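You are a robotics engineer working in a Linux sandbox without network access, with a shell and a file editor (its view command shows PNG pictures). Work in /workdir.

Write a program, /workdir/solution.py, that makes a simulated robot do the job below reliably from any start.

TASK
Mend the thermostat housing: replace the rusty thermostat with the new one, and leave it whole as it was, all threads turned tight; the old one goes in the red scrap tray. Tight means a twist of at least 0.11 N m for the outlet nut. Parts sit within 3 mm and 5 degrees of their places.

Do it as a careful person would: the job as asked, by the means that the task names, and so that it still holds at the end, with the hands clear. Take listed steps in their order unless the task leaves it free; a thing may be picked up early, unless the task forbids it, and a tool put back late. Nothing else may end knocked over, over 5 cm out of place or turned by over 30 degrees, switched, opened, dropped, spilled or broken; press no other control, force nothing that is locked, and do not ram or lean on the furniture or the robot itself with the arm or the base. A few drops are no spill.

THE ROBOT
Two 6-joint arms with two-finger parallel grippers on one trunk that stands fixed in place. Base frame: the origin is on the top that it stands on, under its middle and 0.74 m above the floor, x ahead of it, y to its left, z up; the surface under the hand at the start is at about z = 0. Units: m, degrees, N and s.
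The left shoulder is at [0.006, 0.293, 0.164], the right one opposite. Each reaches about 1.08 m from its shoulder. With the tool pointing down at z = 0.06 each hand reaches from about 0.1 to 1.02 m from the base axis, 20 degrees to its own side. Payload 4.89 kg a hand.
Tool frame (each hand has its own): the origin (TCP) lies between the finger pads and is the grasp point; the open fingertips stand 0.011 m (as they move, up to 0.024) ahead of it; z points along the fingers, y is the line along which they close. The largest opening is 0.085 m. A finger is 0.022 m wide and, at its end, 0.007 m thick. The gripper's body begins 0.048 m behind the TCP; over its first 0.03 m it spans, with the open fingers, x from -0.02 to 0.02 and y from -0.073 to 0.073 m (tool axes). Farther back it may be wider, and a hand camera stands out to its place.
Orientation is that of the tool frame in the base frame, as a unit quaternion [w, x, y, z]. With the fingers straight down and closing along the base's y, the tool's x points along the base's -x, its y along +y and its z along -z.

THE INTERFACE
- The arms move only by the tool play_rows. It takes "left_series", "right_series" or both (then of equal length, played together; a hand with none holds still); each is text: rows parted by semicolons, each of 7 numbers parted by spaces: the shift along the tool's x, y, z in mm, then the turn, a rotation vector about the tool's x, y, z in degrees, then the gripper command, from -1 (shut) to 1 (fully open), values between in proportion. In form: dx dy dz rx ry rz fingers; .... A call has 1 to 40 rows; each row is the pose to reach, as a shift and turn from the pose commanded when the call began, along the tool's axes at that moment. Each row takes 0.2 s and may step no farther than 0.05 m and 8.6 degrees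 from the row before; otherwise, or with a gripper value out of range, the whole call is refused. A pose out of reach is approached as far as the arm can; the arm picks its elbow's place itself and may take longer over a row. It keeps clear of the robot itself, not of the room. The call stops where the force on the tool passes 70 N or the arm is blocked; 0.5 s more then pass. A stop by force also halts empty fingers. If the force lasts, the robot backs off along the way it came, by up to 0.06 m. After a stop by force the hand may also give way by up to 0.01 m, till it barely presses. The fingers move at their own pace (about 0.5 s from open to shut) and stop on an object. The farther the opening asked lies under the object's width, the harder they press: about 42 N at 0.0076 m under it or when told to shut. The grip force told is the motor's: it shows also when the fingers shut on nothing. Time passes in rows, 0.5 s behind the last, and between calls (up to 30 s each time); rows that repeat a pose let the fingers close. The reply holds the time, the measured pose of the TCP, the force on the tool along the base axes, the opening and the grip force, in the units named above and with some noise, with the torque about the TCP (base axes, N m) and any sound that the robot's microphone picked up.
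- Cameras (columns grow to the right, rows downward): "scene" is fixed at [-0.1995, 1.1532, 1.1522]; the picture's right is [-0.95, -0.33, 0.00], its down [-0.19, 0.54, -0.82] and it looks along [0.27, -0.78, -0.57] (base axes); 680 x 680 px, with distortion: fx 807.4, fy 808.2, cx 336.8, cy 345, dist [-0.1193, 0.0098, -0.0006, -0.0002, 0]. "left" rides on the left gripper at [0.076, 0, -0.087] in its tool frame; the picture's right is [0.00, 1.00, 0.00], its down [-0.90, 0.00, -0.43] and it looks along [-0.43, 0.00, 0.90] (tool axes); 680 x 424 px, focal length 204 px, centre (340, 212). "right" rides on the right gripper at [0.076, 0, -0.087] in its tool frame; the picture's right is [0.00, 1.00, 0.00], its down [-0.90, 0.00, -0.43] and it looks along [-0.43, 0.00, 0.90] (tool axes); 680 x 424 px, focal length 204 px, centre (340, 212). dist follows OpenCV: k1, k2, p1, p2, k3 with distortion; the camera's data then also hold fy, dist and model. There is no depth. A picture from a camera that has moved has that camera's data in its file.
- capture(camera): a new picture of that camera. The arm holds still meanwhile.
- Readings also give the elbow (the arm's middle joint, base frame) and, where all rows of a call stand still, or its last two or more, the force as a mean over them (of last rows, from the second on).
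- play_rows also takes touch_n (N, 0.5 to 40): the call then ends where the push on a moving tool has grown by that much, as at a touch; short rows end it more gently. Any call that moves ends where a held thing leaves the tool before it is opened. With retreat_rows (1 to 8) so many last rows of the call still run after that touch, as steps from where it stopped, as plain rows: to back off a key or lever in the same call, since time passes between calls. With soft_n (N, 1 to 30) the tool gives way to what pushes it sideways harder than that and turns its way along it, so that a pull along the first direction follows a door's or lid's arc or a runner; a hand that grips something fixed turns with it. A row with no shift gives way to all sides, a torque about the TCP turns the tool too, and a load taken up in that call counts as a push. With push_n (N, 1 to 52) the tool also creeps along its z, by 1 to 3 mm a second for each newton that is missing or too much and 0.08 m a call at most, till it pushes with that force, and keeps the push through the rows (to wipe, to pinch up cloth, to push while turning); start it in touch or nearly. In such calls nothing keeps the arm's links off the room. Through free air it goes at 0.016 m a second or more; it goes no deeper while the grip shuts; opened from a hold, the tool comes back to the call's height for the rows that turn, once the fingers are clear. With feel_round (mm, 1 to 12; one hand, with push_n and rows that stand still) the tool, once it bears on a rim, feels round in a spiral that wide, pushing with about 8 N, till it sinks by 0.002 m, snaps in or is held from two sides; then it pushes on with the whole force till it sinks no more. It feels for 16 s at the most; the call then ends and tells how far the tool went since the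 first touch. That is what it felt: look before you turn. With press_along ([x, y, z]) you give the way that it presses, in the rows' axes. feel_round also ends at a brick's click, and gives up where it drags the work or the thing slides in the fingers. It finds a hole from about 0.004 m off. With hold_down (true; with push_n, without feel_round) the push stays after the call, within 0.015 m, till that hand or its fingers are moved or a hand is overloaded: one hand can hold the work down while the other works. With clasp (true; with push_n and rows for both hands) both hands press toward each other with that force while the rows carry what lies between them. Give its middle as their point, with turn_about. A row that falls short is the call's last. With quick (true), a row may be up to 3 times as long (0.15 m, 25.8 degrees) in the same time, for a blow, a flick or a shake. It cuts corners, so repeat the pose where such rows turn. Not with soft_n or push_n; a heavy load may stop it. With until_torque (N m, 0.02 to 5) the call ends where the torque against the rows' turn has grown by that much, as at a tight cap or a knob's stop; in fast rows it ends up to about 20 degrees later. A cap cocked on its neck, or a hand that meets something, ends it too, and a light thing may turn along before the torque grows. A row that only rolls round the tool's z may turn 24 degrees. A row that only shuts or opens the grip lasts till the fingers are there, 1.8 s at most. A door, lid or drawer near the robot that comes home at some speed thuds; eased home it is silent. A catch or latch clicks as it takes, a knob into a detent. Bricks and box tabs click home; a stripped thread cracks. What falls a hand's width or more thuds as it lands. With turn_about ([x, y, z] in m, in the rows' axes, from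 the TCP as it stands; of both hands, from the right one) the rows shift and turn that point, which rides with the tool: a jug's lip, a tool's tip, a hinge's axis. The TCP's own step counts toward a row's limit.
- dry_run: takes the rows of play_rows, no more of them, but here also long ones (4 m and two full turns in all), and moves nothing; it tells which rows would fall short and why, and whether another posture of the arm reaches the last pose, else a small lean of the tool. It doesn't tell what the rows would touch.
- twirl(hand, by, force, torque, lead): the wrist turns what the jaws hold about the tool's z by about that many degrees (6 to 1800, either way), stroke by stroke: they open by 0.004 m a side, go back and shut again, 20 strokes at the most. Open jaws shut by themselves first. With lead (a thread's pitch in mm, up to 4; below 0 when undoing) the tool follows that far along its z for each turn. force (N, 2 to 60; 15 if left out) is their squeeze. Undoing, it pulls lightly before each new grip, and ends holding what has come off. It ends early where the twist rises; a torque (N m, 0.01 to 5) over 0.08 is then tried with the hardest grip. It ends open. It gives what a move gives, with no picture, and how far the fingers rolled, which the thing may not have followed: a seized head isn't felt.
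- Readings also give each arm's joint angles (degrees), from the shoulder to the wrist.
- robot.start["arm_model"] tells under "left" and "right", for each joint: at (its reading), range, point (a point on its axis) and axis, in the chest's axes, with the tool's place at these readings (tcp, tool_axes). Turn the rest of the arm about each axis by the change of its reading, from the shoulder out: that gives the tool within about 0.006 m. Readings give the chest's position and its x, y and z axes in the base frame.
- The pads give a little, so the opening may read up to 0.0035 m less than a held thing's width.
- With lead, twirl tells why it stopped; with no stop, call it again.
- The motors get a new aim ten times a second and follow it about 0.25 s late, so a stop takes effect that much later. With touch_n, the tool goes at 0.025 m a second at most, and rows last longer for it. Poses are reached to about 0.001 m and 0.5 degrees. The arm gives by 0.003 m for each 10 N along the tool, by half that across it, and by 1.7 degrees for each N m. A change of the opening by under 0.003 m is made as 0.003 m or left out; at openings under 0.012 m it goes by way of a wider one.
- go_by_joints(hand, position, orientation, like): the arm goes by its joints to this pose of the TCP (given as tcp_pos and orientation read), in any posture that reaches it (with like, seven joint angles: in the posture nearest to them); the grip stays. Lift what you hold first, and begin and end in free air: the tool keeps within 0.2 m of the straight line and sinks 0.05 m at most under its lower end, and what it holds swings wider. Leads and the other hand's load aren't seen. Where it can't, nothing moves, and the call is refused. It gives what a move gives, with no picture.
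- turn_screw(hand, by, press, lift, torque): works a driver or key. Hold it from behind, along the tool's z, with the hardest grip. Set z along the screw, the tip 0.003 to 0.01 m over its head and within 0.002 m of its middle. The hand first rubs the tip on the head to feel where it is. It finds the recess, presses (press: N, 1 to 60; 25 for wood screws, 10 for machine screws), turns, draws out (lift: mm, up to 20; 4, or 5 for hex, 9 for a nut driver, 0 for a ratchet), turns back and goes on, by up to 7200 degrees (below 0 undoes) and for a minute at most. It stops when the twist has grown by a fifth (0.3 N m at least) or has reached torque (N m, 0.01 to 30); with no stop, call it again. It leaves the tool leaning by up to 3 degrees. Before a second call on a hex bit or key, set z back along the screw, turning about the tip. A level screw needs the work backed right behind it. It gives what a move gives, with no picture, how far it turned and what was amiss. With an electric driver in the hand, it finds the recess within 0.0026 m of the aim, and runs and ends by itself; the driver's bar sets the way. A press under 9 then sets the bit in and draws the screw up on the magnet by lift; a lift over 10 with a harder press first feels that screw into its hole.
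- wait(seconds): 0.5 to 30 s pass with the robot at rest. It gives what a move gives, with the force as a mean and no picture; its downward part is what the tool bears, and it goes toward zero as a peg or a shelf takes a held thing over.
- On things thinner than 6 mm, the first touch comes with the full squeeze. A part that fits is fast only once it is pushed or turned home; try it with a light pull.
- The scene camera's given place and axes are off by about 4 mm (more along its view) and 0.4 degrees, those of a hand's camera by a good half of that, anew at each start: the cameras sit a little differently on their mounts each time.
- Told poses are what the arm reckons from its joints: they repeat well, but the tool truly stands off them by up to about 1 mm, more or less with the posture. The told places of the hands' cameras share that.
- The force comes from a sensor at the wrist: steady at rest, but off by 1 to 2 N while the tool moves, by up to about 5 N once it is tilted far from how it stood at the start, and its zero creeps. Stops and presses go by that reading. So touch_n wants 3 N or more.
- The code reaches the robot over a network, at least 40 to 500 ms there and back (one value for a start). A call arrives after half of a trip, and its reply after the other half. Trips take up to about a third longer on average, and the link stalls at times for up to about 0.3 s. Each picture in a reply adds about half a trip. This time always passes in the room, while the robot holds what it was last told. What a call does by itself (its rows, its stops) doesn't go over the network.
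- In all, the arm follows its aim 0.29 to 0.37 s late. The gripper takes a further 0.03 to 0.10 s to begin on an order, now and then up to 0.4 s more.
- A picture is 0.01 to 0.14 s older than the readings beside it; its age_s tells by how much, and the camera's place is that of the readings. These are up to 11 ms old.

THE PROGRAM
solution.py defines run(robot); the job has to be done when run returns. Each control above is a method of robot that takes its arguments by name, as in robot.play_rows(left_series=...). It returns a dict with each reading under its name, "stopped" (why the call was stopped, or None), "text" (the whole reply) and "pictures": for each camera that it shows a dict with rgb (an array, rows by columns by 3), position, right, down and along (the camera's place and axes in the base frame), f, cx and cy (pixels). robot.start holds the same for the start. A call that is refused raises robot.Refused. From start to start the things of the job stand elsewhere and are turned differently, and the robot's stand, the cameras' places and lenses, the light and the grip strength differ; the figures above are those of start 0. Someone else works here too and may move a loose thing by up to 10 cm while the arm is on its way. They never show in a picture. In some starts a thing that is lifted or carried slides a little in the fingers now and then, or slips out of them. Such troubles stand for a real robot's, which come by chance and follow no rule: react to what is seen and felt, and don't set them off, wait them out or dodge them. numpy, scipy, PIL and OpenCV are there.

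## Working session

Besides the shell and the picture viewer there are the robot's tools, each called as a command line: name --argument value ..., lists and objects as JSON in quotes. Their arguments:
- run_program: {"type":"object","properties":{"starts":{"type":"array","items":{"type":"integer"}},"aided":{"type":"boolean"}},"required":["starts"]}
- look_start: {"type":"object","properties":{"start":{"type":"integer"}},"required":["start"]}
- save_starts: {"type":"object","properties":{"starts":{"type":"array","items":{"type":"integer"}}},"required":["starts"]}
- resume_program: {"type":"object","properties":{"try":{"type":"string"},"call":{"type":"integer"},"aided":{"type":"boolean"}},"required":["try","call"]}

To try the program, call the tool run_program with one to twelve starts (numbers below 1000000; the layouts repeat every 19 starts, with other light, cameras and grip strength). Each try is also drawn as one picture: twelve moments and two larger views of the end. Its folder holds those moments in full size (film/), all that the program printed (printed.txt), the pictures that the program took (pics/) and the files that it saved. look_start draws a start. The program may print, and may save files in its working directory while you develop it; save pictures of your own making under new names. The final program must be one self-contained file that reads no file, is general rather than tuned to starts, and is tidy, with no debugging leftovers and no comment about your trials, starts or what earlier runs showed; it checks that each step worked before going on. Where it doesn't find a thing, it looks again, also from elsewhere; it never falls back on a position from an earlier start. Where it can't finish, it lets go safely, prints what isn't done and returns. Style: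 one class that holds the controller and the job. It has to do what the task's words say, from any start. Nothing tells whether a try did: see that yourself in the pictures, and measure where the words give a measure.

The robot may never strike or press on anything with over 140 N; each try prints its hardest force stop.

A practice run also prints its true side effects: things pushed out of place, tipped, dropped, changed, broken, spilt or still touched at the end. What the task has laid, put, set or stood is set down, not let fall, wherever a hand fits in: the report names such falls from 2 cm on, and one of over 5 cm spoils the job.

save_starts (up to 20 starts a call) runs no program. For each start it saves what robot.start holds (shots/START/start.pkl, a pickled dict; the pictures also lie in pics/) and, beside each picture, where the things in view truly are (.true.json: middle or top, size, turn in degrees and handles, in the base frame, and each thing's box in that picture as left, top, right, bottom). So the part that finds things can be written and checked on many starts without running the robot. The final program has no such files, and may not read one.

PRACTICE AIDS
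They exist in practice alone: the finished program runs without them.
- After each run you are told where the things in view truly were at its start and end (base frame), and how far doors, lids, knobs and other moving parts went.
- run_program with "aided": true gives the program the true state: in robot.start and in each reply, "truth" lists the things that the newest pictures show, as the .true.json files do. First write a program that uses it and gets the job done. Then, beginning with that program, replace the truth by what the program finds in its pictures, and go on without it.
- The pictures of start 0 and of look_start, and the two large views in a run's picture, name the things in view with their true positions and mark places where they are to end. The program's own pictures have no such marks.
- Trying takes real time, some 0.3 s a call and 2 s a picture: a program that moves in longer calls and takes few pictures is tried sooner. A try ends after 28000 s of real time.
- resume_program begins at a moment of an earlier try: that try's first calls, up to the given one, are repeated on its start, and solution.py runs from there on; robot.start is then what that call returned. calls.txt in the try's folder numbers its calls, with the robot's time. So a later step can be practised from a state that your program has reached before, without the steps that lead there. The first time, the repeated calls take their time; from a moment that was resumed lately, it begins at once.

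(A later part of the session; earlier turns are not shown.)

```bash
cd /workdir && sed -n 1,520p solution.py
```

```text
"""Mend the thermostat housing: swap the rusty thermostat for the new one.

The left hand does the work and its camera does the looking. Parts are modelled as a few convex
solids whose edges are fitted to the pictures. Poses are 4 x 4 matrices in the base frame; a
part's origin is the middle of its foot. A stance is the tool's (x, y, z, yaw, lean): with yaw
and lean 0 the fingers point down and close along y. Units: m, degrees, N.
"""
from itertools import product
from types import SimpleNamespace

import cv2
import numpy as np
from numpy.linalg import inv, norm
from scipy import ndimage
from scipy.optimize import least_squares
from scipy.spatial import ConvexHull
from scipy.spatial.transform import Rotation

UP = np.array([0.0, 0.0, 1.0])
RISE = np.array([0.0, 0.0, 1.0, 0.0, 0.0])
OPEN, SHUT = 0.085, 0.0
YAW_RANGE = (-205, 135)
SHOULDER_HEIGHT, UPPER_ARM, FOREARM, STRETCH = 0.164, 0.425, 0.392, 0.807

# The housing, in its own frame: the origin lies on the bench under the thermostat's seat.
STUDS = np.array([[-0.024, 0.053, 0.0], [0.056, 0.0, 0.0], [-0.024, -0.053, 0.0]])
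THERMOSTAT_SEAT, GASKET_SEAT, NUT_SEAT = 0.037, 0.068, 0.080
LEAD, THREAD = 0.00125 / 360, 2160
TIGHT_ENOUGH, TIGHT = 0.13, 0.24

# Colours against the grey bench, as (least hue, greatest hue, least saturation).
RED, RUST, BRASS, BLUE = (-15, 15, 0.18), (15, 29, 0.3), (34, 58, 0.42), (205, 235, 0.16)

# The plan of the bench in front of the robot.
CELL = 0.004
PLAN = np.mgrid[-0.1:0.8:CELL, -0.6:0.7:CELL, 0:1][..., 0].transpose(1, 2, 0)
MIDDLE = PLAN[norm(PLAN - (0.3, 0.05, 0), axis=2) < 0.3]

# The stances from which the bench is surveyed, and their shifts for a second and third look.
LOOKOUTS = np.array([[0.45, 0.32, 0.35, 0, -25.5], [0.69, 0.12, 0.38, -90, 0],
                     [0.59, 0.06, 0.36, 0, -25.5], [0.43, -0.18, 0.35, 0, -25.5]])
SHIFTS = (-0.15, -0.07), (0.05, 0.09)


def frame(position=(0, 0, 0), yaw=0.0, tilt=0.0, roll=0.0):
    pose = np.eye(4)
    pose[:3, :3] = Rotation.from_euler("ZYZ", [yaw, tilt, roll], degrees=True).as_matrix()
    pose[:3, 3] = position
    return pose


def placed(pose, points):
    return np.asarray(points) @ pose[:3, :3].T + pose[:3, 3]


def yaw_of(pose):
    return (np.degrees(np.arctan2(-pose[0, 1], pose[1, 1])) + 215) % 360 - 215


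def tilt_of(pose):
    return np.degrees(np.arccos(np.clip(pose[2, 2], -1, 1)))


def tool(stance):
    return frame(stance[:3], stance[3], 180 - stance[4])


def stance_of(pose):
    return np.r_[pose[:3, 3], yaw_of(pose), np.degrees(np.arctan2(-pose[2, 0], -pose[2, 2]))]


def between(stances, count):
    """So many stances on each leg of the way through the given ones."""
    return np.vstack([np.linspace(a, b, count + 1)[1:] for a, b in zip(stances, stances[1:])])


def fingertip(opening):
    """How far the fingertips stand ahead of the TCP."""
    return 0.0242 - 0.0132 * (opening / OPEN) ** 3


def block(xs, ys, zs):
    return np.array(list(product(xs, ys, zs)), float)


def turned(*profile, sides=24, about=((0, 0, 0),)):
    """The corners of a round or many-sided shape, from its (radius, height) pairs."""
    angles = np.arange(sides) * 2 * np.pi / sides
    corners = [[r * np.cos(a), r * np.sin(a), z] for r, z in profile for a in angles]
    return np.vstack([np.add(corners, middle) for middle in about])


def shape(solids, lines=(), spacing=0.003):
    """Convex solids and closed lines; an edge sample is a point, a way and two face normals."""
    def samples(a, b, one, other):
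        count = max(1, round(norm(b - a) / spacing))
        return [[a + (b - a) * (i + 0.5) / count, (b - a) / norm(b - a), one, other]
                for i in range(count)]

    edges, planes = [], []
    for corners in solids:
        hull = ConvexHull(corners)
        normals = hull.equations[:, :3]
        planes.append(np.unique(hull.equations.round(6), axis=0))
        for (face, k), other in np.ndenumerate(hull.neighbors):
            if face < other and normals[face] @ normals[other] < 0.9999:
                ends = corners[np.delete(hull.simplices[face], k)]
                edges += samples(*ends, normals[face], normals[other])
    for line in lines:
        for a, b in zip(line, np.roll(line, 1, axis=0)):
            edges += samples(a, b, UP, -UP)
    corners = np.vstack(solids)
    return dict(solids=solids, planes=planes, edges=np.array(edges), corners=corners,
                height=corners[:, 2].max(), radius=norm(corners[:, :2], axis=1).max())


def make_part(name, colour, form, **handling):
    """A part's handling: grasp is the fingertips' place on it, waist the height where it is
    broadest, and rests are the (tilt, roll) that it can fall over to. From the tilt fallen on, it
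    is taken by one of its sections, a (radius, height) for top up and one for top down.
    """
    usual = dict(symmetry=360, waist=None, rests=(), fallen=30, least_score=0.42, pose=None,
                 seat=None, hold=None, fell=False, failed=[])
    return SimpleNamespace(name=name, colour=colour, **form, **{**usual, **handling})


def make_nut(name):
    form = shape([turned((0.0085, 0), (0.0085, 0.002)),
                  turned((0.0075, 0.002), (0.0075, 0.012), sides=6)],
                 [turned((0.0042, 0.012)), turned((0.0042, 0))], spacing=0.0014)
    return make_part(name, None, form, symmetry=60, grasp=(0, 0, 0.0038), width=0.013,
                     opening=0.023, grasp_yaws=range(0, 360, 60), undone=0.0,
                     rests=((180, 0), (96, 0), (100, 30)), sections=[(0.0085, 0.001)] * 2)


def make_thermostat(name, colour):
    bridge = np.vstack([block((-half, half), (-0.006, 0.006), [z])
                        for half, z in ((0.0155, 0.0365), (0.0128, 0.0505))])
    form = shape([turned((0.012, 0), (0.012, 0.03)), turned((0.0256, 0.0305), (0.0256, 0.0317)),
                  turned((0.0175, 0.0317), (0.016, 0.0365)), bridge], spacing=0.002)
    return make_part(name, colour, form, symmetry=180, grasp=(0, 0, 0.0388), width=0.012,
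                     opening=0.026, grasp_yaws=(0, 180), waist=0.031,
                     rests=tuple(product((66, 126), (0, 45, 90, 135))),
                     sections=[(0.0256, 0.0305), (0.015, 0.014)])


def make_outlet():
    form = shape([turned((0.0134, 0.003), (0.0134, 0.012), about=STUDS),
                  turned((0.027, 0.012), (0.027, 0.027), (0.016, 0.045)),
                  turned((0.0162, 0.045), (0.0162, 0.079))], [turned((0.0131, 0.079))])
    return make_part("outlet", None, form, grasp=(0, 0, 0.043), width=0.0335, opening=0.06,
                     grasp_yaws=(0, -45, 45), waist=0.0, fallen=7, sections=[(0.0167, 0.06)] * 2)


def make_gasket():
    form = shape([turned((0.0134, 0), (0.0134, 0.003), about=STUDS),
                  block((-0.0555, -0.037), (-0.011, 0.011), (0, 0.003)),
                  block((-0.0585, -0.0555), (-0.011, 0.011), (0, 0.017))])
    tab = block(np.linspace(-0.055, -0.043, 5), np.linspace(-0.008, 0.008, 5), [0.003])
    return make_part("gasket", BLUE, form, grasp=(-0.057, 0, 0.006), width=0.003, opening=0.016,
                     grasp_yaws=(-90, 90), waist=0.0, tab=tab, fallen=181, loose=False)


def make_tray():
    box = block((-0.07, 0.07), (-0.05, 0.05), (0, 0.028))
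    form = shape([box], [box[[1, 3, 7, 5]]], spacing=0.005)
    return make_part("scrap tray", RED, form, symmetry=180, least_score=0.55)


def housing_solids():
    return [block((-0.04, 0.06), (-0.11, 0.11), (0, 0.025)),
            block((-0.008, 0.032), (-0.122, 0.122), (0, 0.056)),
            block((-0.062, 0), (-0.03, -0.01), (0, 0.05)),
            turned((0.0134, 0), (0.0134, GASKET_SEAT), about=STUDS),
            *(turned((0.005, 0), (0.005, 0.09), about=[stud]) for stud in STUDS)]


def finger_solids(opening):
    """The palm, the pads and the finger links in the tool frame, as clouds of points."""
    tip, half = fingertip(opening), opening / 2
    pad = block((-0.011, 0.011), (half, half + 0.014), (tip, tip - 0.044))
    knuckle = block((-0.018, 0, 0.018), (half, half + 0.017, half + 0.034), [tip - 0.044])
    root = block((-0.018, 0, 0.018), (0.01, 0.04, 0.066 + opening / 10), [-0.068])
    link = np.vstack(np.linspace(knuckle, root, 4))
    palm = block((-0.02, 0, 0.02), (-0.04, -0.02, 0, 0.02, 0.04), (-0.048, -0.1))
    return [palm, pad, link, pad * [1, -1, 1], link * [1, -1, 1]]


# The camera and the gripper's body in the tool frame, and the lower side of a link of the arm.
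HAND = np.vstack([block(np.linspace(-0.055, 0.1, 9), (-0.018, 0.018), (-0.083, -0.11)),
                  turned((0.04, -0.105), (0.04, -0.14), (0.045, -0.18), sides=12)])
LINK = turned((0.02, -0.055), (0.05, -0.025), sides=6)


def cells(points):
    index = np.rint((np.asarray(points)[..., :2] - PLAN[0, 0, :2]) / CELL).astype(int)
    return tuple(np.moveaxis(np.clip(index, 0, np.array(PLAN.shape[:2]) - 1), -1, 0))


def depths(heights, points):
    """How far points lie under the heights of a plan."""
    return heights[cells(points)] - points[:, 2]


def disc(radius):
    return cv2.getStructuringElement(cv2.MORPH_ELLIPSE, (2 * round(radius / CELL) + 1,) * 2)


def distances(point):
    """How far each cell of the plan lies from a point."""
    return norm(PLAN[..., :2] - np.asarray(point)[:2], axis=-1)


def peaks(values, least):
    return (values == ndimage.maximum_filter(values, 7)) & (values > least)


def without(part, clutter):
    """The clutter less a part on the bench; a trace of it remains, as do broader things."""
    gaps = distances(placed(part.pose, UP * part.height / 2)) - 1.2 * part.radius
    broad = cv2.morphologyEx(clutter, cv2.MORPH_OPEN, disc(1.2 * part.radius + 0.014))
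    return np.float32(np.select([gaps < 0, gaps < 0.016], [0.001, broad], clutter))


def paint(image, pixels, value):
    hull = cv2.convexHull(np.rint(np.clip(pixels, -4000, 4000)).astype(np.int32))
    cv2.fillConvexPoly(image, hull, float(value))


def sample(image, pixels):
    """The image's values at any array of (column, row) places; 0 outside it."""
    count = pixels.size // 2
    table = np.resize(pixels.astype(np.float32), (count // 500 + 1, 500, 2))
    values = cv2.remap(image, table, None, cv2.INTER_LINEAR).reshape(-1, *image.shape[2:])
    return values[:count].reshape(*pixels.shape[:-1], *image.shape[2:])


def altered(record, **changes):
    return SimpleNamespace(**{**vars(record), **changes})


def nudge(amounts):
    """The pose for a shift and a rotation vector in radians."""
    pose = frame(amounts[:3])
    pose[:3, :3] = Rotation.from_rotvec(amounts[3:]).as_matrix()
    return pose


class ThermostatJob:
    """The controller and the job. A step that goes wrong raises RuntimeError and is redone."""

    def __init__(self, robot):
        self.robot, self.state = robot, robot.start
        self.hand = self.aim = self.opening = None
        self.bases = [np.array(robot.start["arm_model"][side]["point"][0][:2])
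                      for side in ("left", "right")]
        self.mount, self.bench_colour = np.eye(4), None
        self.views, self.first_views, self.close_views = [], [], []
        self.clutter, self.heights = None, np.full(PLAN.shape[:2], 0.27)
        self.housing = self.load = None
        self.release_lean = 0.0
        self.nuts = [make_nut(f"{side} nut") for side in ("left", "far", "right")]
        self.old = make_thermostat("rusty thermostat", RUST)
        self.new = make_thermostat("new thermostat", BRASS)
        self.outlet, self.gasket, self.tray = make_outlet(), make_gasket(), make_tray()

    # ---- Moving ----

    def use(self, hand):
        self.hand = hand
        self.aim, self.opening = self.measured(), self.reading("gripper_width")

    def reading(self, name):
        return self.state[f"{self.hand}_{name}"]

    def measured(self):
        pose = frame(self.reading("tcp_pos"))
        pose[:3, :3] = Rotation.from_quat(np.roll(self.reading("orientation"), -1)).as_matrix()
        return pose

    @property
    def stance(self):
        return stance_of(self.aim)

    def series(self, path):
        rows, last = [], np.zeros(3)
        for stance, opening in path:
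            step = inv(self.aim) @ tool(stance)
            turn = Rotation.from_matrix(step[:3, :3]).as_rotvec(degrees=True)
            last = turn * (1 - 360 / norm(turn)) if norm(turn - last) > 180 else turn
            numbers = *step[:3, 3] * 1000, *last, min(1, 2 * opening / OPEN - 1)
            rows.append(" ".join(f"{number:.3f}" for number in numbers))
        return {f"{self.hand}_series": "; ".join(rows)}

    def play(self, path, **options):
        """Play (stance, opening) rows; True if they ended at the touch or torque asked for."""
        self.state = self.robot.play_rows(**self.series(path), **options)
        stopped, measured = self.state["stopped"] or "", self.measured()
        self.aim, self.opening = tool(path[-1][0]), path[-1][1]
        if "measured one" in stopped or "feel_round" in options:
            self.aim = measured
        elif stopped or "push_n" in options:
            self.aim[2, 3] = measured[2, 3]
        if self.load and self.reading("gripper_width") < 0.4 * self.load.width:
            lost, self.load = self.load, None
            lost.pose, lost.fell = frame((measured @ lost.hold)[:3, 3] * [1, 1, 0]), True
            raise RuntimeError(f"the {lost.name} slipped out of the fingers")
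        if stopped and "asked" not in stopped and "feel_round" not in options:
            raise RuntimeError(stopped)
        if norm(measured[:3, 3] - self.aim[:3, 3]) > 0.012:
            self.aim = measured
            raise RuntimeError("the arm fell short of its aim")
        return bool(stopped)

    def go(self, stance, opening=None):
        """A straight, eased move through free air."""
        opening = self.opening if opening is None else opening
        limits = np.array([0.024 if self.load else 0.045, 8.0])
        way = stance - self.stance
        count = int(np.ceil(1.5 * max(*[norm(way[:3]), norm(way[3:])] / limits, 0.1)))
        legs = -(-count // 28)
        for end in np.linspace(self.stance, stance, legs + 1)[1:]:
            start, s = self.stance, np.r_[np.linspace(0, 1, -(-count // legs) + 1)[1:], 1]
            self.play([(start + (end - start) * k, opening) for k in s * s * (3 - 2 * s)])
        error = inv(self.aim) @ self.measured()
        error = np.r_[error[:3, 3], Rotation.from_matrix(error[:3, :3]).as_rotvec()]
        self.aim = self.aim @ nudge(error * (1.0 if norm(error[:3]) > 0.0012 else 0.4))

    def settle(self, stance):
        """Go to a stance, and again while the hand is still a little off it."""
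        for _ in range(3):
            error = stance_of(self.measured()) - stance
            if norm(error[:3]) > 0.0008 or norm(error[3:]) > 1:
                self.go(stance)

    def routes(self, stance, opening):
        """Ways to a stance over whatever stands there: straight, and upright by the middle."""
        here, widths = self.stance, np.unique(np.linspace(self.opening, opening, 4))
        detour = [[*here[:4], 0], [0.4, 0.05, 0, here[3], 0], [0.4, 0.05, 0, stance[3], 0],
                  [*stance[:4], 0]]
        for via in ([], detour[1:3], detour):
            corners = np.array([here, *via, stance])
            for leg in (corners[i:i + 2] for i in range(len(corners) - 1)):
                height = max(self.lowest(*case) for case in product(np.linspace(*leg, 50), widths))
                leg[:, 2] = np.maximum(leg[:, 2], height)
            yield [*corners, stance]

    def in_reach(self, route):
        """Whether the arm can follow a route without stretching its elbow quite straight."""
        stances = between([self.stance, *route], 40 // len(route))
        series = self.series((stance, self.opening) for stance in stances)
        return (all(norm(np.subtract(*self.arm(stance)[[2, 4]])) < STRETCH for stance in stances)
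                and "every row is in reach" in self.robot.dry_run(**series)["text"])

    def reachable(self, stance, opening):
        return (YAW_RANGE[0] <= stance[3] <= YAW_RANGE[1]
                and any(map(self.in_reach, self.routes(stance, opening))))

    def fly(self, stance, opening):
        """Go to a stance by the first way that the arm can follow, else as near as it gets."""
        for route in self.routes(stance, opening):
            if self.in_reach(route):
                break
        if route[0][2] > self.stance[2] + 0.002:
            self.go(route[0])
        for corner in route[1:-1]:
            self.go(corner, opening)
        if route[-2][2] > stance[2]:
            self.go(stance)

    def creep(self, height, force=4):
        """Go straight up or down to a height, slowly; True if a touch came first."""
        start = self.stance
        count = int(np.clip(np.ceil(abs(height - start[2]) / 0.0025), 1, 40))
        path = np.linspace(start, start + RISE * (height - start[2]), count + 1)[1:]
        return self.play([(stance, self.opening) for stance in path], touch_n=force)

    def press(self, force, **options):
        self.play([(self.stance, self.opening)] * 2, push_n=force, **options)

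    def grip(self, opening):
        self.play([(self.stance, opening)] * 2)
        return self.reading("gripper_width")

    def resistance(self, shift):
        """The force with which the thing in the fingers holds against a small shift."""
        start = self.stance
        self.play([(start + np.r_[shift, 0, 0], SHUT)] * 3)
        pulled = np.array(self.reading("ft_force"))
        self.play([(start, SHUT)] * 3)
        return (self.reading("ft_force") - pulled) @ shift / norm(shift)

    def twist(self, turn, **options):
        """Turn the hand clockwise by a small step; gives the torque against that."""
        self.play([(self.stance - [0, 0, 0, turn, 0], self.opening)] * 4, **options)
        return self.reading("moment")[2]

    def arm(self, stance):
        """The left arm's three wrist joints, its elbow and its shoulder in a stance."""
        pose, shoulder = tool(stance), np.r_[self.bases[0], SHOULDER_HEIGHT]
        wrist = placed(pose, -0.242 * UP)
        x, y, _ = wrist - shoulder
        heading = np.arctan2(y, x) + np.arcsin(min(1, 0.134 / np.hypot(x, y)))
        left = np.array([-np.sin(heading), np.cos(heading), 0])
        back = np.cross(left, pose[:3, 2])
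        bend = wrist + 0.1 * back / norm(back)
        span = bend + 0.134 * left - shoulder
        along = (UPPER_ARM ** 2 - FOREARM ** 2 + span @ span) / (2 * norm(span))
        across = np.sqrt(max(0, UPPER_ARM ** 2 - along ** 2))
        elbow = shoulder + (along * span + across * np.cross(span, left)) / norm(span)
        return np.array([wrist, bend, shoulder + span, elbow, shoulder])

    def underside(self, stance):
        """Points under the wrist and the forearm."""
        joints = self.arm(stance)
        return (np.linspace(joints[:3], joints[1:4], 12)[:, :, None] + LINK).reshape(-1, 3)

    def body(self, stance, opening):
        """Points on the hand, its camera, its load and the arm."""
        hand = [*finger_solids(opening), HAND]
        if self.load:
            hand.append(placed(self.load.hold, self.load.corners))
        return np.vstack([placed(tool(stance), np.vstack(hand)), self.underside(stance)])

    def lowest(self, stance, opening):
        """The least height of the TCP at which the body clears the things on the bench."""
        return stance[2] + depths(self.heights, self.body(stance, opening)).max()

    # ---- Seeing ----

    def look(self):
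        picture = self.robot.capture(camera=self.hand)["pictures"][self.hand]
        camera = frame(picture["position"])
        camera[:3, :3] = np.column_stack([picture[axis] for axis in ("right", "down", "along")])
        rgb = picture["rgb"].astype(np.float32)
        view = SimpleNamespace(camera=camera, f=picture["f"],
                               centre=np.array([picture["cx"], picture["cy"]]) - 0.5,
                               image=cv2.GaussianBlur(rgb, (0, 0), 0.7),
                               clear=np.ones(rgb.shape[:2], np.float32))
        blocking = finger_solids(self.reading("gripper_width"))
        if self.load:
            blocking.append(placed(self.load.hold, self.load.corners))
        for corners in blocking:
            paint(view.clear, self.project(view, placed(self.measured(), corners)), 0)
        view.clear = cv2.erode(view.clear, np.ones((5, 5)))
        level = cv2.GaussianBlur(rgb.mean(2), (0, 0), 3)[..., None] + 25
        gx, gy = (cv2.Sobel(view.image, -1, *way) / 8 / level for way in ((1, 0), (0, 1)))
        xx, yy, xy = (gx * gx).mean(2), (gy * gy).mean(2), (gx * gy).mean(2)
        grain = np.dstack([xx - yy, 2 * xy]) * (view.clear / (xx + yy + 0.02 ** 2))[..., None]
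        view.grain = cv2.GaussianBlur(grain, (0, 0), 0.45)
        return view

    def project(self, view, points, mount=None):
        seen = placed(inv(view.camera @ (self.mount if mount is None else mount)), points)
        return seen[..., :2] / np.maximum(seen[..., 2:], 0.001) * view.f + view.centre

    def hsv(self, view):
        return cv2.split(cv2.cvtColor(view.image / self.bench_colour, cv2.COLOR_RGB2HSV))

    def coloured(self, view, colour):
        hue, saturation, value = self.hsv(view)
        fits = (hue - colour[0]) % 360 <= colour[1] - colour[0]
        return np.float32(fits & (saturation >= colour[2]) & (value > 0.45))

    def ceiling(self, view):
        """For each pixel, the greatest height of what it shows: 0 for the bench, 1 if unknown."""
        hue, tint, shade = self.hsv(view)
        plain = (norm(cv2.blur(view.grain, (3, 3)), axis=2) < 0.4) & (tint < 0.22) & (shade < 1.9)
        labels = ndimage.label(ndimage.binary_opening(plain * view.clear, np.ones((3, 3))))[0]
        seen = sample(np.float32(labels), np.rint(self.project(view, MIDDLE)))
        ceiling = np.float32(np.where((hue < BRASS[1]) & (tint > 0.24), 0.052, 1))
        ceiling[(self.coloured(view, RED) > 0) & (tint > 0.24)] = 0.028
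        for corners in self.known_solids():
            paint(ceiling, self.project(view, corners), 0.028)
        ceiling[view.clear == 0] = 1
        ceiling[labels == 1 + np.argmax(np.bincount(seen.astype(int), minlength=2)[1:])] = 0
        return ceiling

    def outline(self, part, view, pose):
        """The part's edges that a view should show: points, their pixels and the ways across."""
        eye = (inv(pose) @ view.camera @ self.mount)[:3, 3]
        points, ways, one, other = part.edges.transpose(1, 0, 2)
        front = [((eye - points) * normal).sum(1) > 0 for normal in (one, other)]
        shown = (front[0] != front[1]) | (front[0] & ((one * other).sum(1) < 0.7))
        points, ways = points[shown], ways[shown]
        pixels = self.project(view, placed(pose, points))
        shown = sample(view.clear, pixels) > 0.5
        for planes in part.planes:
            slope = (eye - points) @ planes[:, :3].T + 1e-12
            cut = -(points @ planes[:, :3].T + planes[:, 3] + 0.0002) / slope
            shown &= np.where(slope < 0, cut, 0).max(1) >= np.where(slope > 0, cut, 1).min(1)
        along = self.project(view, placed(pose, points + 0.0001 * ways)) - pixels
        across = along[:, ::-1] * [1, -1] / (norm(along, axis=1, keepdims=True) + 1e-12)
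        return points[shown], pixels[shown], across[shown]

    def search(self, part, views, poses, shifts, detail=80):
        """(score, pose) for each pose at its best shift, best first; a perfect match scores 1."""
        results = []
        for pose in poses:
            scores = 0
            for view in views:
                points, _, across = self.outline(part, view, pose)
                every = len(points) // detail + 1
                (x, y), points = across[::every].T, placed(pose, points[::every])
                grain = sample(view.grain, self.project(view, points + shifts[:, None]))
                agreement = grain[..., 0] @ (x * x - y * y) + grain[..., 1] @ (2 * x * y)
                scores = scores + agreement / max(len(points), 25) / len(views)
            results.append((scores.max(), frame(shifts[scores.argmax()]) @ pose))
        return sorted(results, key=lambda result: -result[0])

    def match(self, part, view, pose, reach):
        """For each edge point: the nearest edge in the picture, the way across and a weight."""
        points, pixels, across = self.outline(part, view, pose)
        steps = np.arange(-reach - 0.5, reach + 0.51, 0.25)
        profile = sample(view.image, pixels[:, None] + across[:, None] * steps[:, None])
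        profile /= profile.mean((1, 2), keepdims=True) + 25
        slope, steps = norm(profile[:, 4:] - profile[:, :-4], axis=2), steps[2:-2]
        slope *= slope == ndimage.maximum_filter1d(slope, 3, mode="constant", cval=9)
        best = np.argmax(np.sqrt(slope) * np.exp(-0.5 * (steps / reach) ** 2), axis=1)
        weights = np.clip(slope[np.arange(len(best)), best] / 0.08 - 0.2, 0, 1)
```

```bash
cd /workdir && sed -n 521,900p solution.py
```

```text
        return points, pixels + across * steps[best, None], across * weights[:, None]

    def misfit(self, views, matches, pose, scale, mount=None):
        """How many pixels each matched edge lies off, with the far ones damped."""
        gaps = np.vstack([(self.project(view, placed(pose, points), mount) - pixels) * across
                          for view, (points, pixels, across) in zip(views, matches)]).sum(1)
        return np.sign(gaps) * scale * np.sqrt(np.log1p((gaps / scale) ** 2))

    def refine(self, part, views, pose, tilts=True):
        """Draw a pose onto the edges in the views; gives (score, pose)."""
        middle = frame(placed(pose, UP * part.height / 2))
        start, amounts = inv(middle) @ pose, np.zeros(6)
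        leeway = np.array([0.005, 0.005, 0.003, 0.06 * tilts, 0.06 * tilts, 0.15])
        for reach in (3, 2, 1.5, 1.5):
            matches = [self.match(part, view, pose, reach) for view in views]
            amounts = least_squares(lambda x: np.r_[x, self.misfit(
                views, matches, middle @ nudge(x * leeway) @ start, reach / 4)],
                amounts, max_nfev=12).x
            pose = middle @ nudge(amounts * leeway) @ start
        return self.search(part, views, [pose], np.zeros((1, 3)), detail=1000)[0]

    def hunt(self, part, views, guess):
        """The pose of a larger part that leans or lies on other things, from coarse to fine."""
        if part.waist is None or len(views) < 2:
            return None
        middle, waist = np.r_[guess[:2], 0.065], frame(UP * part.waist)
        poses = [frame(middle, way, tilt, yaw - way) @ inv(waist)
                 for tilt in range(0, 181 if part.rests else 121, 20)
                 for way in np.linspace(0, 360, 1 + int(16 * np.sin(np.radians(tilt))), False)
                 for yaw in range(0, part.symmetry, 45 if part.rests else 20)]
        step = 0.004 + 0.08 * part.radius
        span = np.arange(-0.065, 0.066, step)
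        shifts = block(span, span, span[span < 0.045])
        x, y, z = placed(inv(self.housing), middle + shifts).T
        shifts = shifts[(np.hypot(x, y) > 0.035) | (z > GASKET_SEAT - step / 2)]
        masks = [cv2.dilate(self.coloured(view, part.colour), np.ones((7, 7)))[..., None]
                 if part.colour else 1 for view in views]
        for scale, kept in ((1, 30), (0.5, 10), (0.25, 4)):
            blurred = [altered(view, grain=cv2.GaussianBlur(view.grain * mask, (0, 0),
                                                            500 * step * scale))
                       for view, mask in zip(views, masks)]
            found = [pose for _, pose in self.search(part, blurred, poses, shifts, int(35 / scale))
                     if placed(pose, part.corners)[:, 2].min() > -0.004 - 2 * step * scale][:kept]
            poses = [pose @ waist @ nudge(np.r_[0, 0, 0, 0.15 * scale * turn]) @ inv(waist)
                     for pose in found for turn in block(*[range(-1, 2)] * 3)]
            shifts = block(*[range(-2, 3)] * 3) * step * scale / 2
        score, pose = max((self.refine(part, views, pose) for pose in found),
                          key=lambda result: result[0], default=(0, None))
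        return pose if score > (0.3 if part.rests else 0.45) else None

    def recognise(self, part, views, guess):
        """The part's pose if the views show it near a point: upright, perched or fallen over."""
        cases = [(guess + UP * lift, 0, 0)
                 for lift in np.arange(0, 0.03 if guess[2] > 0.03 else 0.001, 0.004)]
        if part.rests and guess[2] < 0.03:
            near = peaks(self.blobs(part, views), 0.08 * len(views)) & (distances(guess) < 0.04)
            for blob in sorted(PLAN[near], key=lambda blob: norm(blob - guess))[:1]:
                cases += [(blob, *rest) for rest in ((0, 0), *part.rests)]
        best, best_pose = part.least_score + 0.08 * (len(views) == 1), None
        reach = 0.007 + 0.45 * part.radius
        span = np.arange(-reach, reach, 0.001 + 0.016 * part.radius)
        for place, tilt, roll in cases:
            handicap = 0.15 if tilt % 180 else 0  # a lying part's flanks mirror the bench
            if best > 0.5 and (place[2] > guess[2] + 0.01
                               or handicap and abs(best_pose[2, 2]) > 0.9):
                continue
            rest = frame(tilt=tilt, roll=roll)
            rest[:2, 3] = -placed(rest, UP * part.height / 2)[:2]
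            rest[2, 3] = -placed(rest, part.corners)[:, 2].min() if tilt else 0
            yaws = np.arange(0, 360 if handicap else part.symmetry,
                             np.clip(0.17 / part.radius, 4, 15))
            found = self.search(part, views, [frame(place, yaw) @ rest for yaw in yaws],
                                block(span, span, [0]))
            tilts = len(views) > 1 and (part.radius > 0.02 or handicap > 0)
            for _, pose in found[:3]:
                score, pose = self.refine(part, views, pose, tilts)
                resting = abs(placed(pose, part.corners)[:, 2].min() - 0.002) < 0.004
                if score + handicap > best and (resting or not tilt):
                    best, best_pose = score + handicap, pose
        return best_pose

    def blobs(self, part, views):
        """For each cell of the plan, how much some view shows a blob like the part there."""
        evidence, sigma = 0, (0.55 * part.radius + 0.004) / CELL
        for view in views:
            if part.colour:
                likeness, height = self.coloured(view, part.colour), part.height / 2
            else:
                likeness, height = (self.ceiling(view) > 0.1) & (self.hsv(view)[2] > 0.8), 0.008
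            seen = sample(likeness * view.clear, self.project(view, PLAN + UP * height))
            xx, xy, yy = (ndimage.gaussian_filter(seen, sigma, order) * sigma ** 2
                          for order in ((2, 0), (1, 1), (0, 2)))
            evidence = evidence + np.maximum(0, -(xx + yy) / 2 - np.hypot((xx - yy) / 2, xy))
        return evidence

    def suggest(self, part, views):
        """Places on the bench where the views show something like the part, likeliest first."""
        evidence = self.blobs(part, views)
        bench = np.zeros_like(evidence)
        paint(bench, np.argwhere(self.heights == 0)[:, ::-1], 1)
        possible = (bench > 0) & (self.clutter < part.height + 2 * part.radius + 0.06)
        if part.colour is None:  # bare metal counts only where there was none at first
            evidence -= ndimage.maximum_filter(self.blobs(part, self.first_views), 3)
            for nut in self.nuts:
                possible &= (distances(nut.pose[:, 3]) > 0.012) | (nut is part)
        possible &= peaks(evidence, 0.1)
        if part.pose is not None:
            evidence /= 1 + (distances(part.pose[:, 3]) / 0.2) ** 2
        return PLAN[possible][np.argsort(-evidence[possible])]

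    def survey(self, shift=(0, 0)):
        """Look down from four places and work out how high things stand on the bench."""
        self.views = []
        for stance in LOOKOUTS if self.stance[1] > 0.06 else LOOKOUTS[::-1]:
            self.fly(stance + np.r_[shift, 0, 0, 0], SHUT if self.load else OPEN)
            self.views.append(self.look())
        bench = np.vstack([sample(view.image, self.project(view, MIDDLE)) for view in self.views])
        self.bench_colour = np.median(bench, axis=0) + 1
        self.first_views = self.first_views or self.views
        self.chart(self.carve(self.views))

    def carve(self, views):
        """Build up, layer by layer from the bench, what no view sees past to something lower.

        Away from the robot, a tall thing may overhang within its footprint, like a leaning board.
        """
        headrooms = [1 - self.ceiling(view) for view in views]
        layers = np.r_[0:0.06:0.006, 0.06:0.271:0.015]
        clutter, solid = np.zeros(PLAN.shape[:2], np.float32), np.ones(PLAN.shape[:2], bool)
        for height, top in zip(layers, layers[1:]):
            if height > 0.06:
                footprints = (clutter > 0) & (PLAN[..., 0] > 0.3)
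                solid = ndimage.binary_dilation(solid, disc(0.008), mask=footprints)
            for view, headroom in zip(views, headrooms):
                pixels = np.rint(self.project(view, PLAN[solid] + UP * height))
                solid[solid] = 1 - sample(headroom, pixels) > height
            clutter[solid] = top
        return clutter

    def known_solids(self):
        if self.housing is None:
            return []
        solids = [placed(self.housing, corners) for corners in housing_solids()]
        if self.outlet.pose is self.outlet.seat:
            solids += [placed(self.outlet.pose, corners) for corners in self.outlet.solids]
        return solids

    def relief(self, clutter):
        """The heights of the clutter, the housing and the robot together."""
        heights = clutter.copy()
        for corners in self.known_solids():
            layer = np.zeros_like(heights)
            paint(layer, np.column_stack(cells(corners)[::-1]), corners[:, 2].max())
            heights = np.maximum(heights, layer)
        for middle, radius in ((self.bases[0], 0.085), (self.bases[1], 0.085), ((0, 0), 0.06)):
            heights[distances(middle) < radius] = 0.2
        return heights

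    def chart(self, clutter):
        """Note the clutter, and the heights that the hand keeps above on its way."""
        heights = cv2.dilate(self.relief(clutter), disc(0.012))
        self.clutter, self.heights = clutter, 1.04 * heights + 0.004 * (heights > 0)

    def fence(self, place, radius, height):
        """Add a round obstacle to the clutter."""
        self.chart(np.maximum(self.clutter, np.float32(height) * (distances(place) < radius)))

    def inspect(self, part, guess):
        """Close views of a place from three sides; a part that fell may lie on top of things."""
        views = []
        for yaw in sorted((50, -45, -140), reverse=bool(self.stance[3] > -45)):
            for lean in (0, -25, 25):
                stance = stance_of(tool(np.r_[guess + UP * part.height, yaw, lean])
                                   @ frame(-UP * (0.045 + part.radius / 2)))
                extra = self.lowest(stance, OPEN) - stance[2]
                stance[2] += max(0, extra + part.height * part.fell)
                if extra < 0.09 and self.reachable(stance, OPEN):
                    self.fly(stance, OPEN)
                    views.append(self.look())
                    break
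        return views

    def guesses(self, part):
        """Places to look for a part: where it was last, what surveys show like it, its seat."""
        nearby = []
        if part.pose is not None:
            seated = part.seat is not None and norm((part.pose - part.seat)[:2, 3]) < 0.03
            yield part.seat[:3, 3] if seated else part.pose[:3, 3] * [1, 1, 0]
            nearby = self.close_views
            self.survey()
        for shift in (None, *SHIFTS):
            if shift:
                self.survey(shift)
            yield from self.suggest(part, self.views + nearby)[:4]
            if part.seat is not None and part.hold is not None:
                yield part.seat[:3, 3]

    def locate(self, part):
        for guess in self.guesses(part):
            views = self.close_views = self.inspect(part, guess)
            for find in (self.hunt, self.recognise) if part.failed else (self.recognise, self.hunt):
                pose = find(part, views, guess) if views else None
                if pose is not None and self.confirms(part, views, pose):
                    part.pose = pose
                    return
        raise RuntimeError(f"the {part.name} isn't to be seen")

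    def spot_housing(self):
        """The rough pose of the outlet on the housing, from the round mouth of its neck."""
        found = []
        mouth = turned((0.0131, 0), (0.0162, 0), sides=12)
        top = UP * (GASKET_SEAT + self.outlet.height)
        for view in self.views:
            pixels = self.project(view, PLAN[..., None, :] + top + mouth)
            x, y = np.moveaxis(pixels - self.project(view, PLAN[..., None, :] + top), -1, 0)
            grain = sample(cv2.GaussianBlur(view.grain, (0, 0), 1), pixels)
            score = ((grain[..., 0] * (x * x - y * y) + grain[..., 1] * 2 * x * y)
                     / (x * x + y * y + 1e-9)).mean(-1)
            likely, span = peaks(score, 0), (-0.002, 0, 0.002)
            for place in PLAN[likely][np.argsort(-score[likely])[:3]]:
                poses = [frame(place + UP * GASKET_SEAT, yaw) for yaw in range(-180, 180, 3)]
                found += self.search(self.outlet, [view], poses, block(span, span, [0]))[:1]
        return max(found, key=lambda result: result[0])

    def view_housing(self):
        """Close views of the housing: one from straight above, then three from its sides."""
        views = []
        for stance in ([0.035, 0, 0.2, 0, -25.5], [0, 0, 0.18, 60, 0], [0, 0, 0.18, -50, 0],
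                       [0, 0, 0.18, -150, 0]):
            self.fly(np.r_[self.housing[:3, 3], 0, 0] + stance, OPEN)
            views.append(self.look())
        return views

    def calibrate(self, views, pose):
        """Solve for the outlet's pose and the camera's place on the hand together."""
        span, amounts = np.linspace(-0.014, 0.014, 29), np.zeros(9)
        poses = [self.search(self.outlet, [view], [pose], block(span, span, [0]))[0][1]
                 for view in views]
        poses = [self.refine(self.outlet, [view], seen, False)[1]
                 for view, seen in zip(views, poses)]

        def unpack(x):
            return pose @ frame([0.02 * x[0], 0.02 * x[1], 0], 10 * x[2]), nudge(0.004 * x[3:])

        for scale in (5, 0.5, 0.4):
            matches = [self.match(self.outlet, view, seen, 1.5) for view, seen in zip(views, poses)]
            amounts = least_squares(lambda x: np.r_[x, self.misfit(
                views, matches, unpack(x)[0], scale, unpack(x)[1])], amounts, max_nfev=30).x
            solved, self.mount = unpack(amounts)
            poses = [solved] * len(views)
        return self.search(self.outlet, views, poses[:1], np.zeros((1, 3)), detail=1000)[0]

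    def confirms(self, part, views, pose):
        """Outlet, gasket and housing share an outline; the neck or the blue tab must show too."""
        if part is self.outlet:
            neck = altered(part, edges=part.edges[part.edges[:, 0, 2] > part.grasp[2]])
            return self.search(neck, views, [pose], np.zeros((1, 3)))[0][0] > 0.3
        return part is not self.gasket or any(
            sample(self.coloured(view, BLUE), self.project(view, placed(pose, part.tab))).mean()
            > 0.5 for view in views)

    def gasket_clings(self):
        return self.confirms(self.gasket, [self.look()], self.measured() @ self.outlet.hold)

    # ---- Handling ----

    def grasps(self, part):
        """Ways to take a part, each with its stance and a penalty that is 0 for its usual grasp.

        A fallen part is best taken across a round section, so that leaning the hand will raise
        it. In a tight corner any grasp will do to bring it out into the open.
        """
        x, y, z = part.pose[:3, 2]
        tilt, corners = tilt_of(part.pose), placed(part.pose, part.corners)
        if tilt < part.fallen:
            holds = [(0, placed(part.pose, part.grasp) + (0.009 * x, 0.009 * y, 0.005), 0.005,
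                      yaw_of(part.pose) + yaw, part.width) for yaw in part.grasp_yaws]
        else:
            radius, height = part.sections[int(z < 0)]
            holds = [(0, placed(part.pose, UP * height), 0.42 * radius,
                      np.degrees(np.arctan2(y, x)) + yaw, 2 * radius)
                     for yaw in range(0, 360, 20 if z < -0.95 else 180)]
        for yaw in range(0, 360, 15) if part.rests else ():
            extent = np.ptp(corners @ frame(yaw=yaw)[:3, 1])
            holds.append((1, placed(part.pose, UP * part.height / 2), part.radius / 2, yaw, extent))
        for (makeshift, point, depth, yaw, width), lean, offset in product(
                holds, range(-45, 46, 15), (0, -0.007, 0.007)):
            turn = tool([0, 0, 0, yaw, lean])
            tip = point + depth * turn[:3, 2] + offset * frame(yaw=yaw)[:3, 0]
            lying = makeshift or tilt >= part.fallen
            floor = corners[:, 2].min() + 0.0015 if lying else point[2] - depth
            tip[2] = max(tip[2], floor + 0.011 * abs(turn[2, 0]))
            aside, _, ahead = (tip - point) @ turn[:3, :3]
            slant = np.degrees(np.arctan2(frame(yaw=yaw)[:2, 0] @ (x, y), z))
            slant *= tilt >= 7 and not makeshift
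            release = np.clip(lean + slant, -55, 45)
            penalty = (0.3 * makeshift + 15 * abs(offset) + 0.004 * abs(lean)
                       + 0.005 * (min(abs(slant), 70) - min(abs(release - lean), 70)))
            slack = min(part.opening - part.width, 0.014 if lying else OPEN)
            leeway = 0.0025 + (0.5 * width * makeshift if lying else 0.012 * np.hypot(x, y))
            if abs(aside) < 0.009 and ahead > 0.001:
                turn[:3, 3] = tip - fingertip(width) * turn[:3, 2]
                yield SimpleNamespace(stance=stance_of(turn), width=width, opening=width + slack,
                                      leeway=leeway, release=release, slant=lean + slant,
                                      square=not lying, usual=tilt < 7 and not penalty,
                                      penalty=penalty)

    def choose_grasp(self, part):
        """The grasp within reach that best keeps off other things and hasn't just failed."""
        clutter = self.clutter
        if part.pose[2, 3] < 0.045 and norm((part.pose - part.seat)[:2, 3]) > 0.01:
            self.chart(without(part, clutter))
            clutter = without(part, self.carve(self.views + self.close_views))
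        reliefs = [cv2.dilate(self.relief(clutter), disc(margin)) for margin in (0, 0.004, 0.008)]
        choices = []
        for grasp in self.grasps(part):
            half, tip = grasp.opening / 2, fingertip(grasp.opening)
            pads = placed(tool(grasp.stance), block(
                (-0.011, 0, 0.011), (-half - 0.008, -half, half, half + 0.008), (tip, tip - 0.02)))
            body = self.body(grasp.stance, grasp.opening)
            body = body[placed(inv(tool(grasp.stance)), body)[:, 2] < 0]
            touching = np.array([depths(relief, pads) > 0 for relief in reliefs])
            cost = (grasp.penalty - 0.2 * grasp.usual + abs(grasp.stance[3] + 30) / 1e4
                    + touching.any(1) @ (0.6, 0.4, 0.05) + 0.3 * touching.mean()
                    + sum(20 * max(0, depths(relief, body).max() + 0.004) for relief in reliefs)
                    + 60 * max(0, depths(self.heights, self.underside(grasp.stance)).max())
                    + 0.4 * sum(np.cos(np.radians(np.array(part.failed) - grasp.stance[3])) ** 8))
            if depths(reliefs[0], body).max() < 0:
                choices.append((cost, grasp))
        for _, grasp in sorted(choices, key=lambda choice: choice[0])[:80]:
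            if self.reachable(grasp.stance, grasp.opening):
                return grasp
        raise RuntimeError(f"the hand can't get at the {part.name}")

    def pick_up(self, part):
        """Take a part and draw it up out of any seat; True if it is held in the usual way."""
        part.pose = part.pose.copy()
        self.chart(self.clutter)
        grasp = self.choose_grasp(part)
        stance, opening = grasp.stance, grasp.opening
        top = max(placed(part.pose, part.corners)[:, 2].max() + fingertip(opening) + 0.008,
                  self.lowest(stance, opening))
        self.fly(stance + RISE * (top - stance[2]), opening)
        self.settle(stance + RISE * (top - stance[2]))
        if self.creep(stance[2]) and self.stance[2] > stance[2] + (0.003 if grasp.usual else 0.006):
            part.failed.append(stance[3])
            raise RuntimeError(f"the fingers met something over the {part.name}")
        part.hold = inv(self.measured()) @ part.pose
        if abs(self.grip(SHUT) - grasp.width) > grasp.leeway:
            part.failed.append(stance[3])
            raise RuntimeError(f"the fingers missed the {part.name}")
        self.load, self.release_lean, part.failed = part, grasp.release, []
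        if grasp.square:  # the jaws centre the part, and square up all but the round outlet
            point = placed(part.hold, part.grasp) * [1, 0, 1]
            yaw = yaw_of(self.measured()) if part is self.outlet else stance[3]
            part.hold = (frame(point, 0, 180 + grasp.slant, yaw_of(part.pose) - yaw)
                         @ inv(frame(part.grasp)))
        lift = 0.01 if grasp.usual and part.pose[2, 3] < 0.003 else 0.036
        if self.creep(self.stance[2] + lift, 35):
            raise RuntimeError(f"the {part.name} doesn't come up")
        return grasp.usual

    def landing(self, place, yaw):
        """The stance in which the load, or else a fingertip, just touches down at a place."""
        part, lean = self.load, self.release_lean
        turn = tool([0, 0, 0, yaw, lean])
        corners = np.vstack([placed(part.hold, part.corners), finger_solids(part.width)[1]])
        middle = placed(turn @ part.hold, UP * part.height / 2)
        return np.r_[place - [*middle[:2], placed(turn, corners)[:, 2].min()], yaw, lean]

    def free_spot(self):
        """A landing on bare bench, with room for the hand and a short, clear way there."""
        part, here = self.load, self.stance
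        room, unused = (ndimage.distance_transform_edt(self.heights < height)[::4, ::4] * CELL
                        - part.radius for height in (0.008, 0.001))
        places = PLAN[::4, ::4]
        usable = ((room > 0) & (places[..., 0] > 0.14) & (places[..., 1] < 0.56)
                  & (abs(distances(self.bases[0])[::4, ::4] - 0.54) < 0.23))
        crossed = self.heights[cells(np.linspace(here[:3], places, 30))].mean(0)
        cost = (norm((places - here[:3])[..., :2], axis=2) * (1 + 30 * crossed)
```

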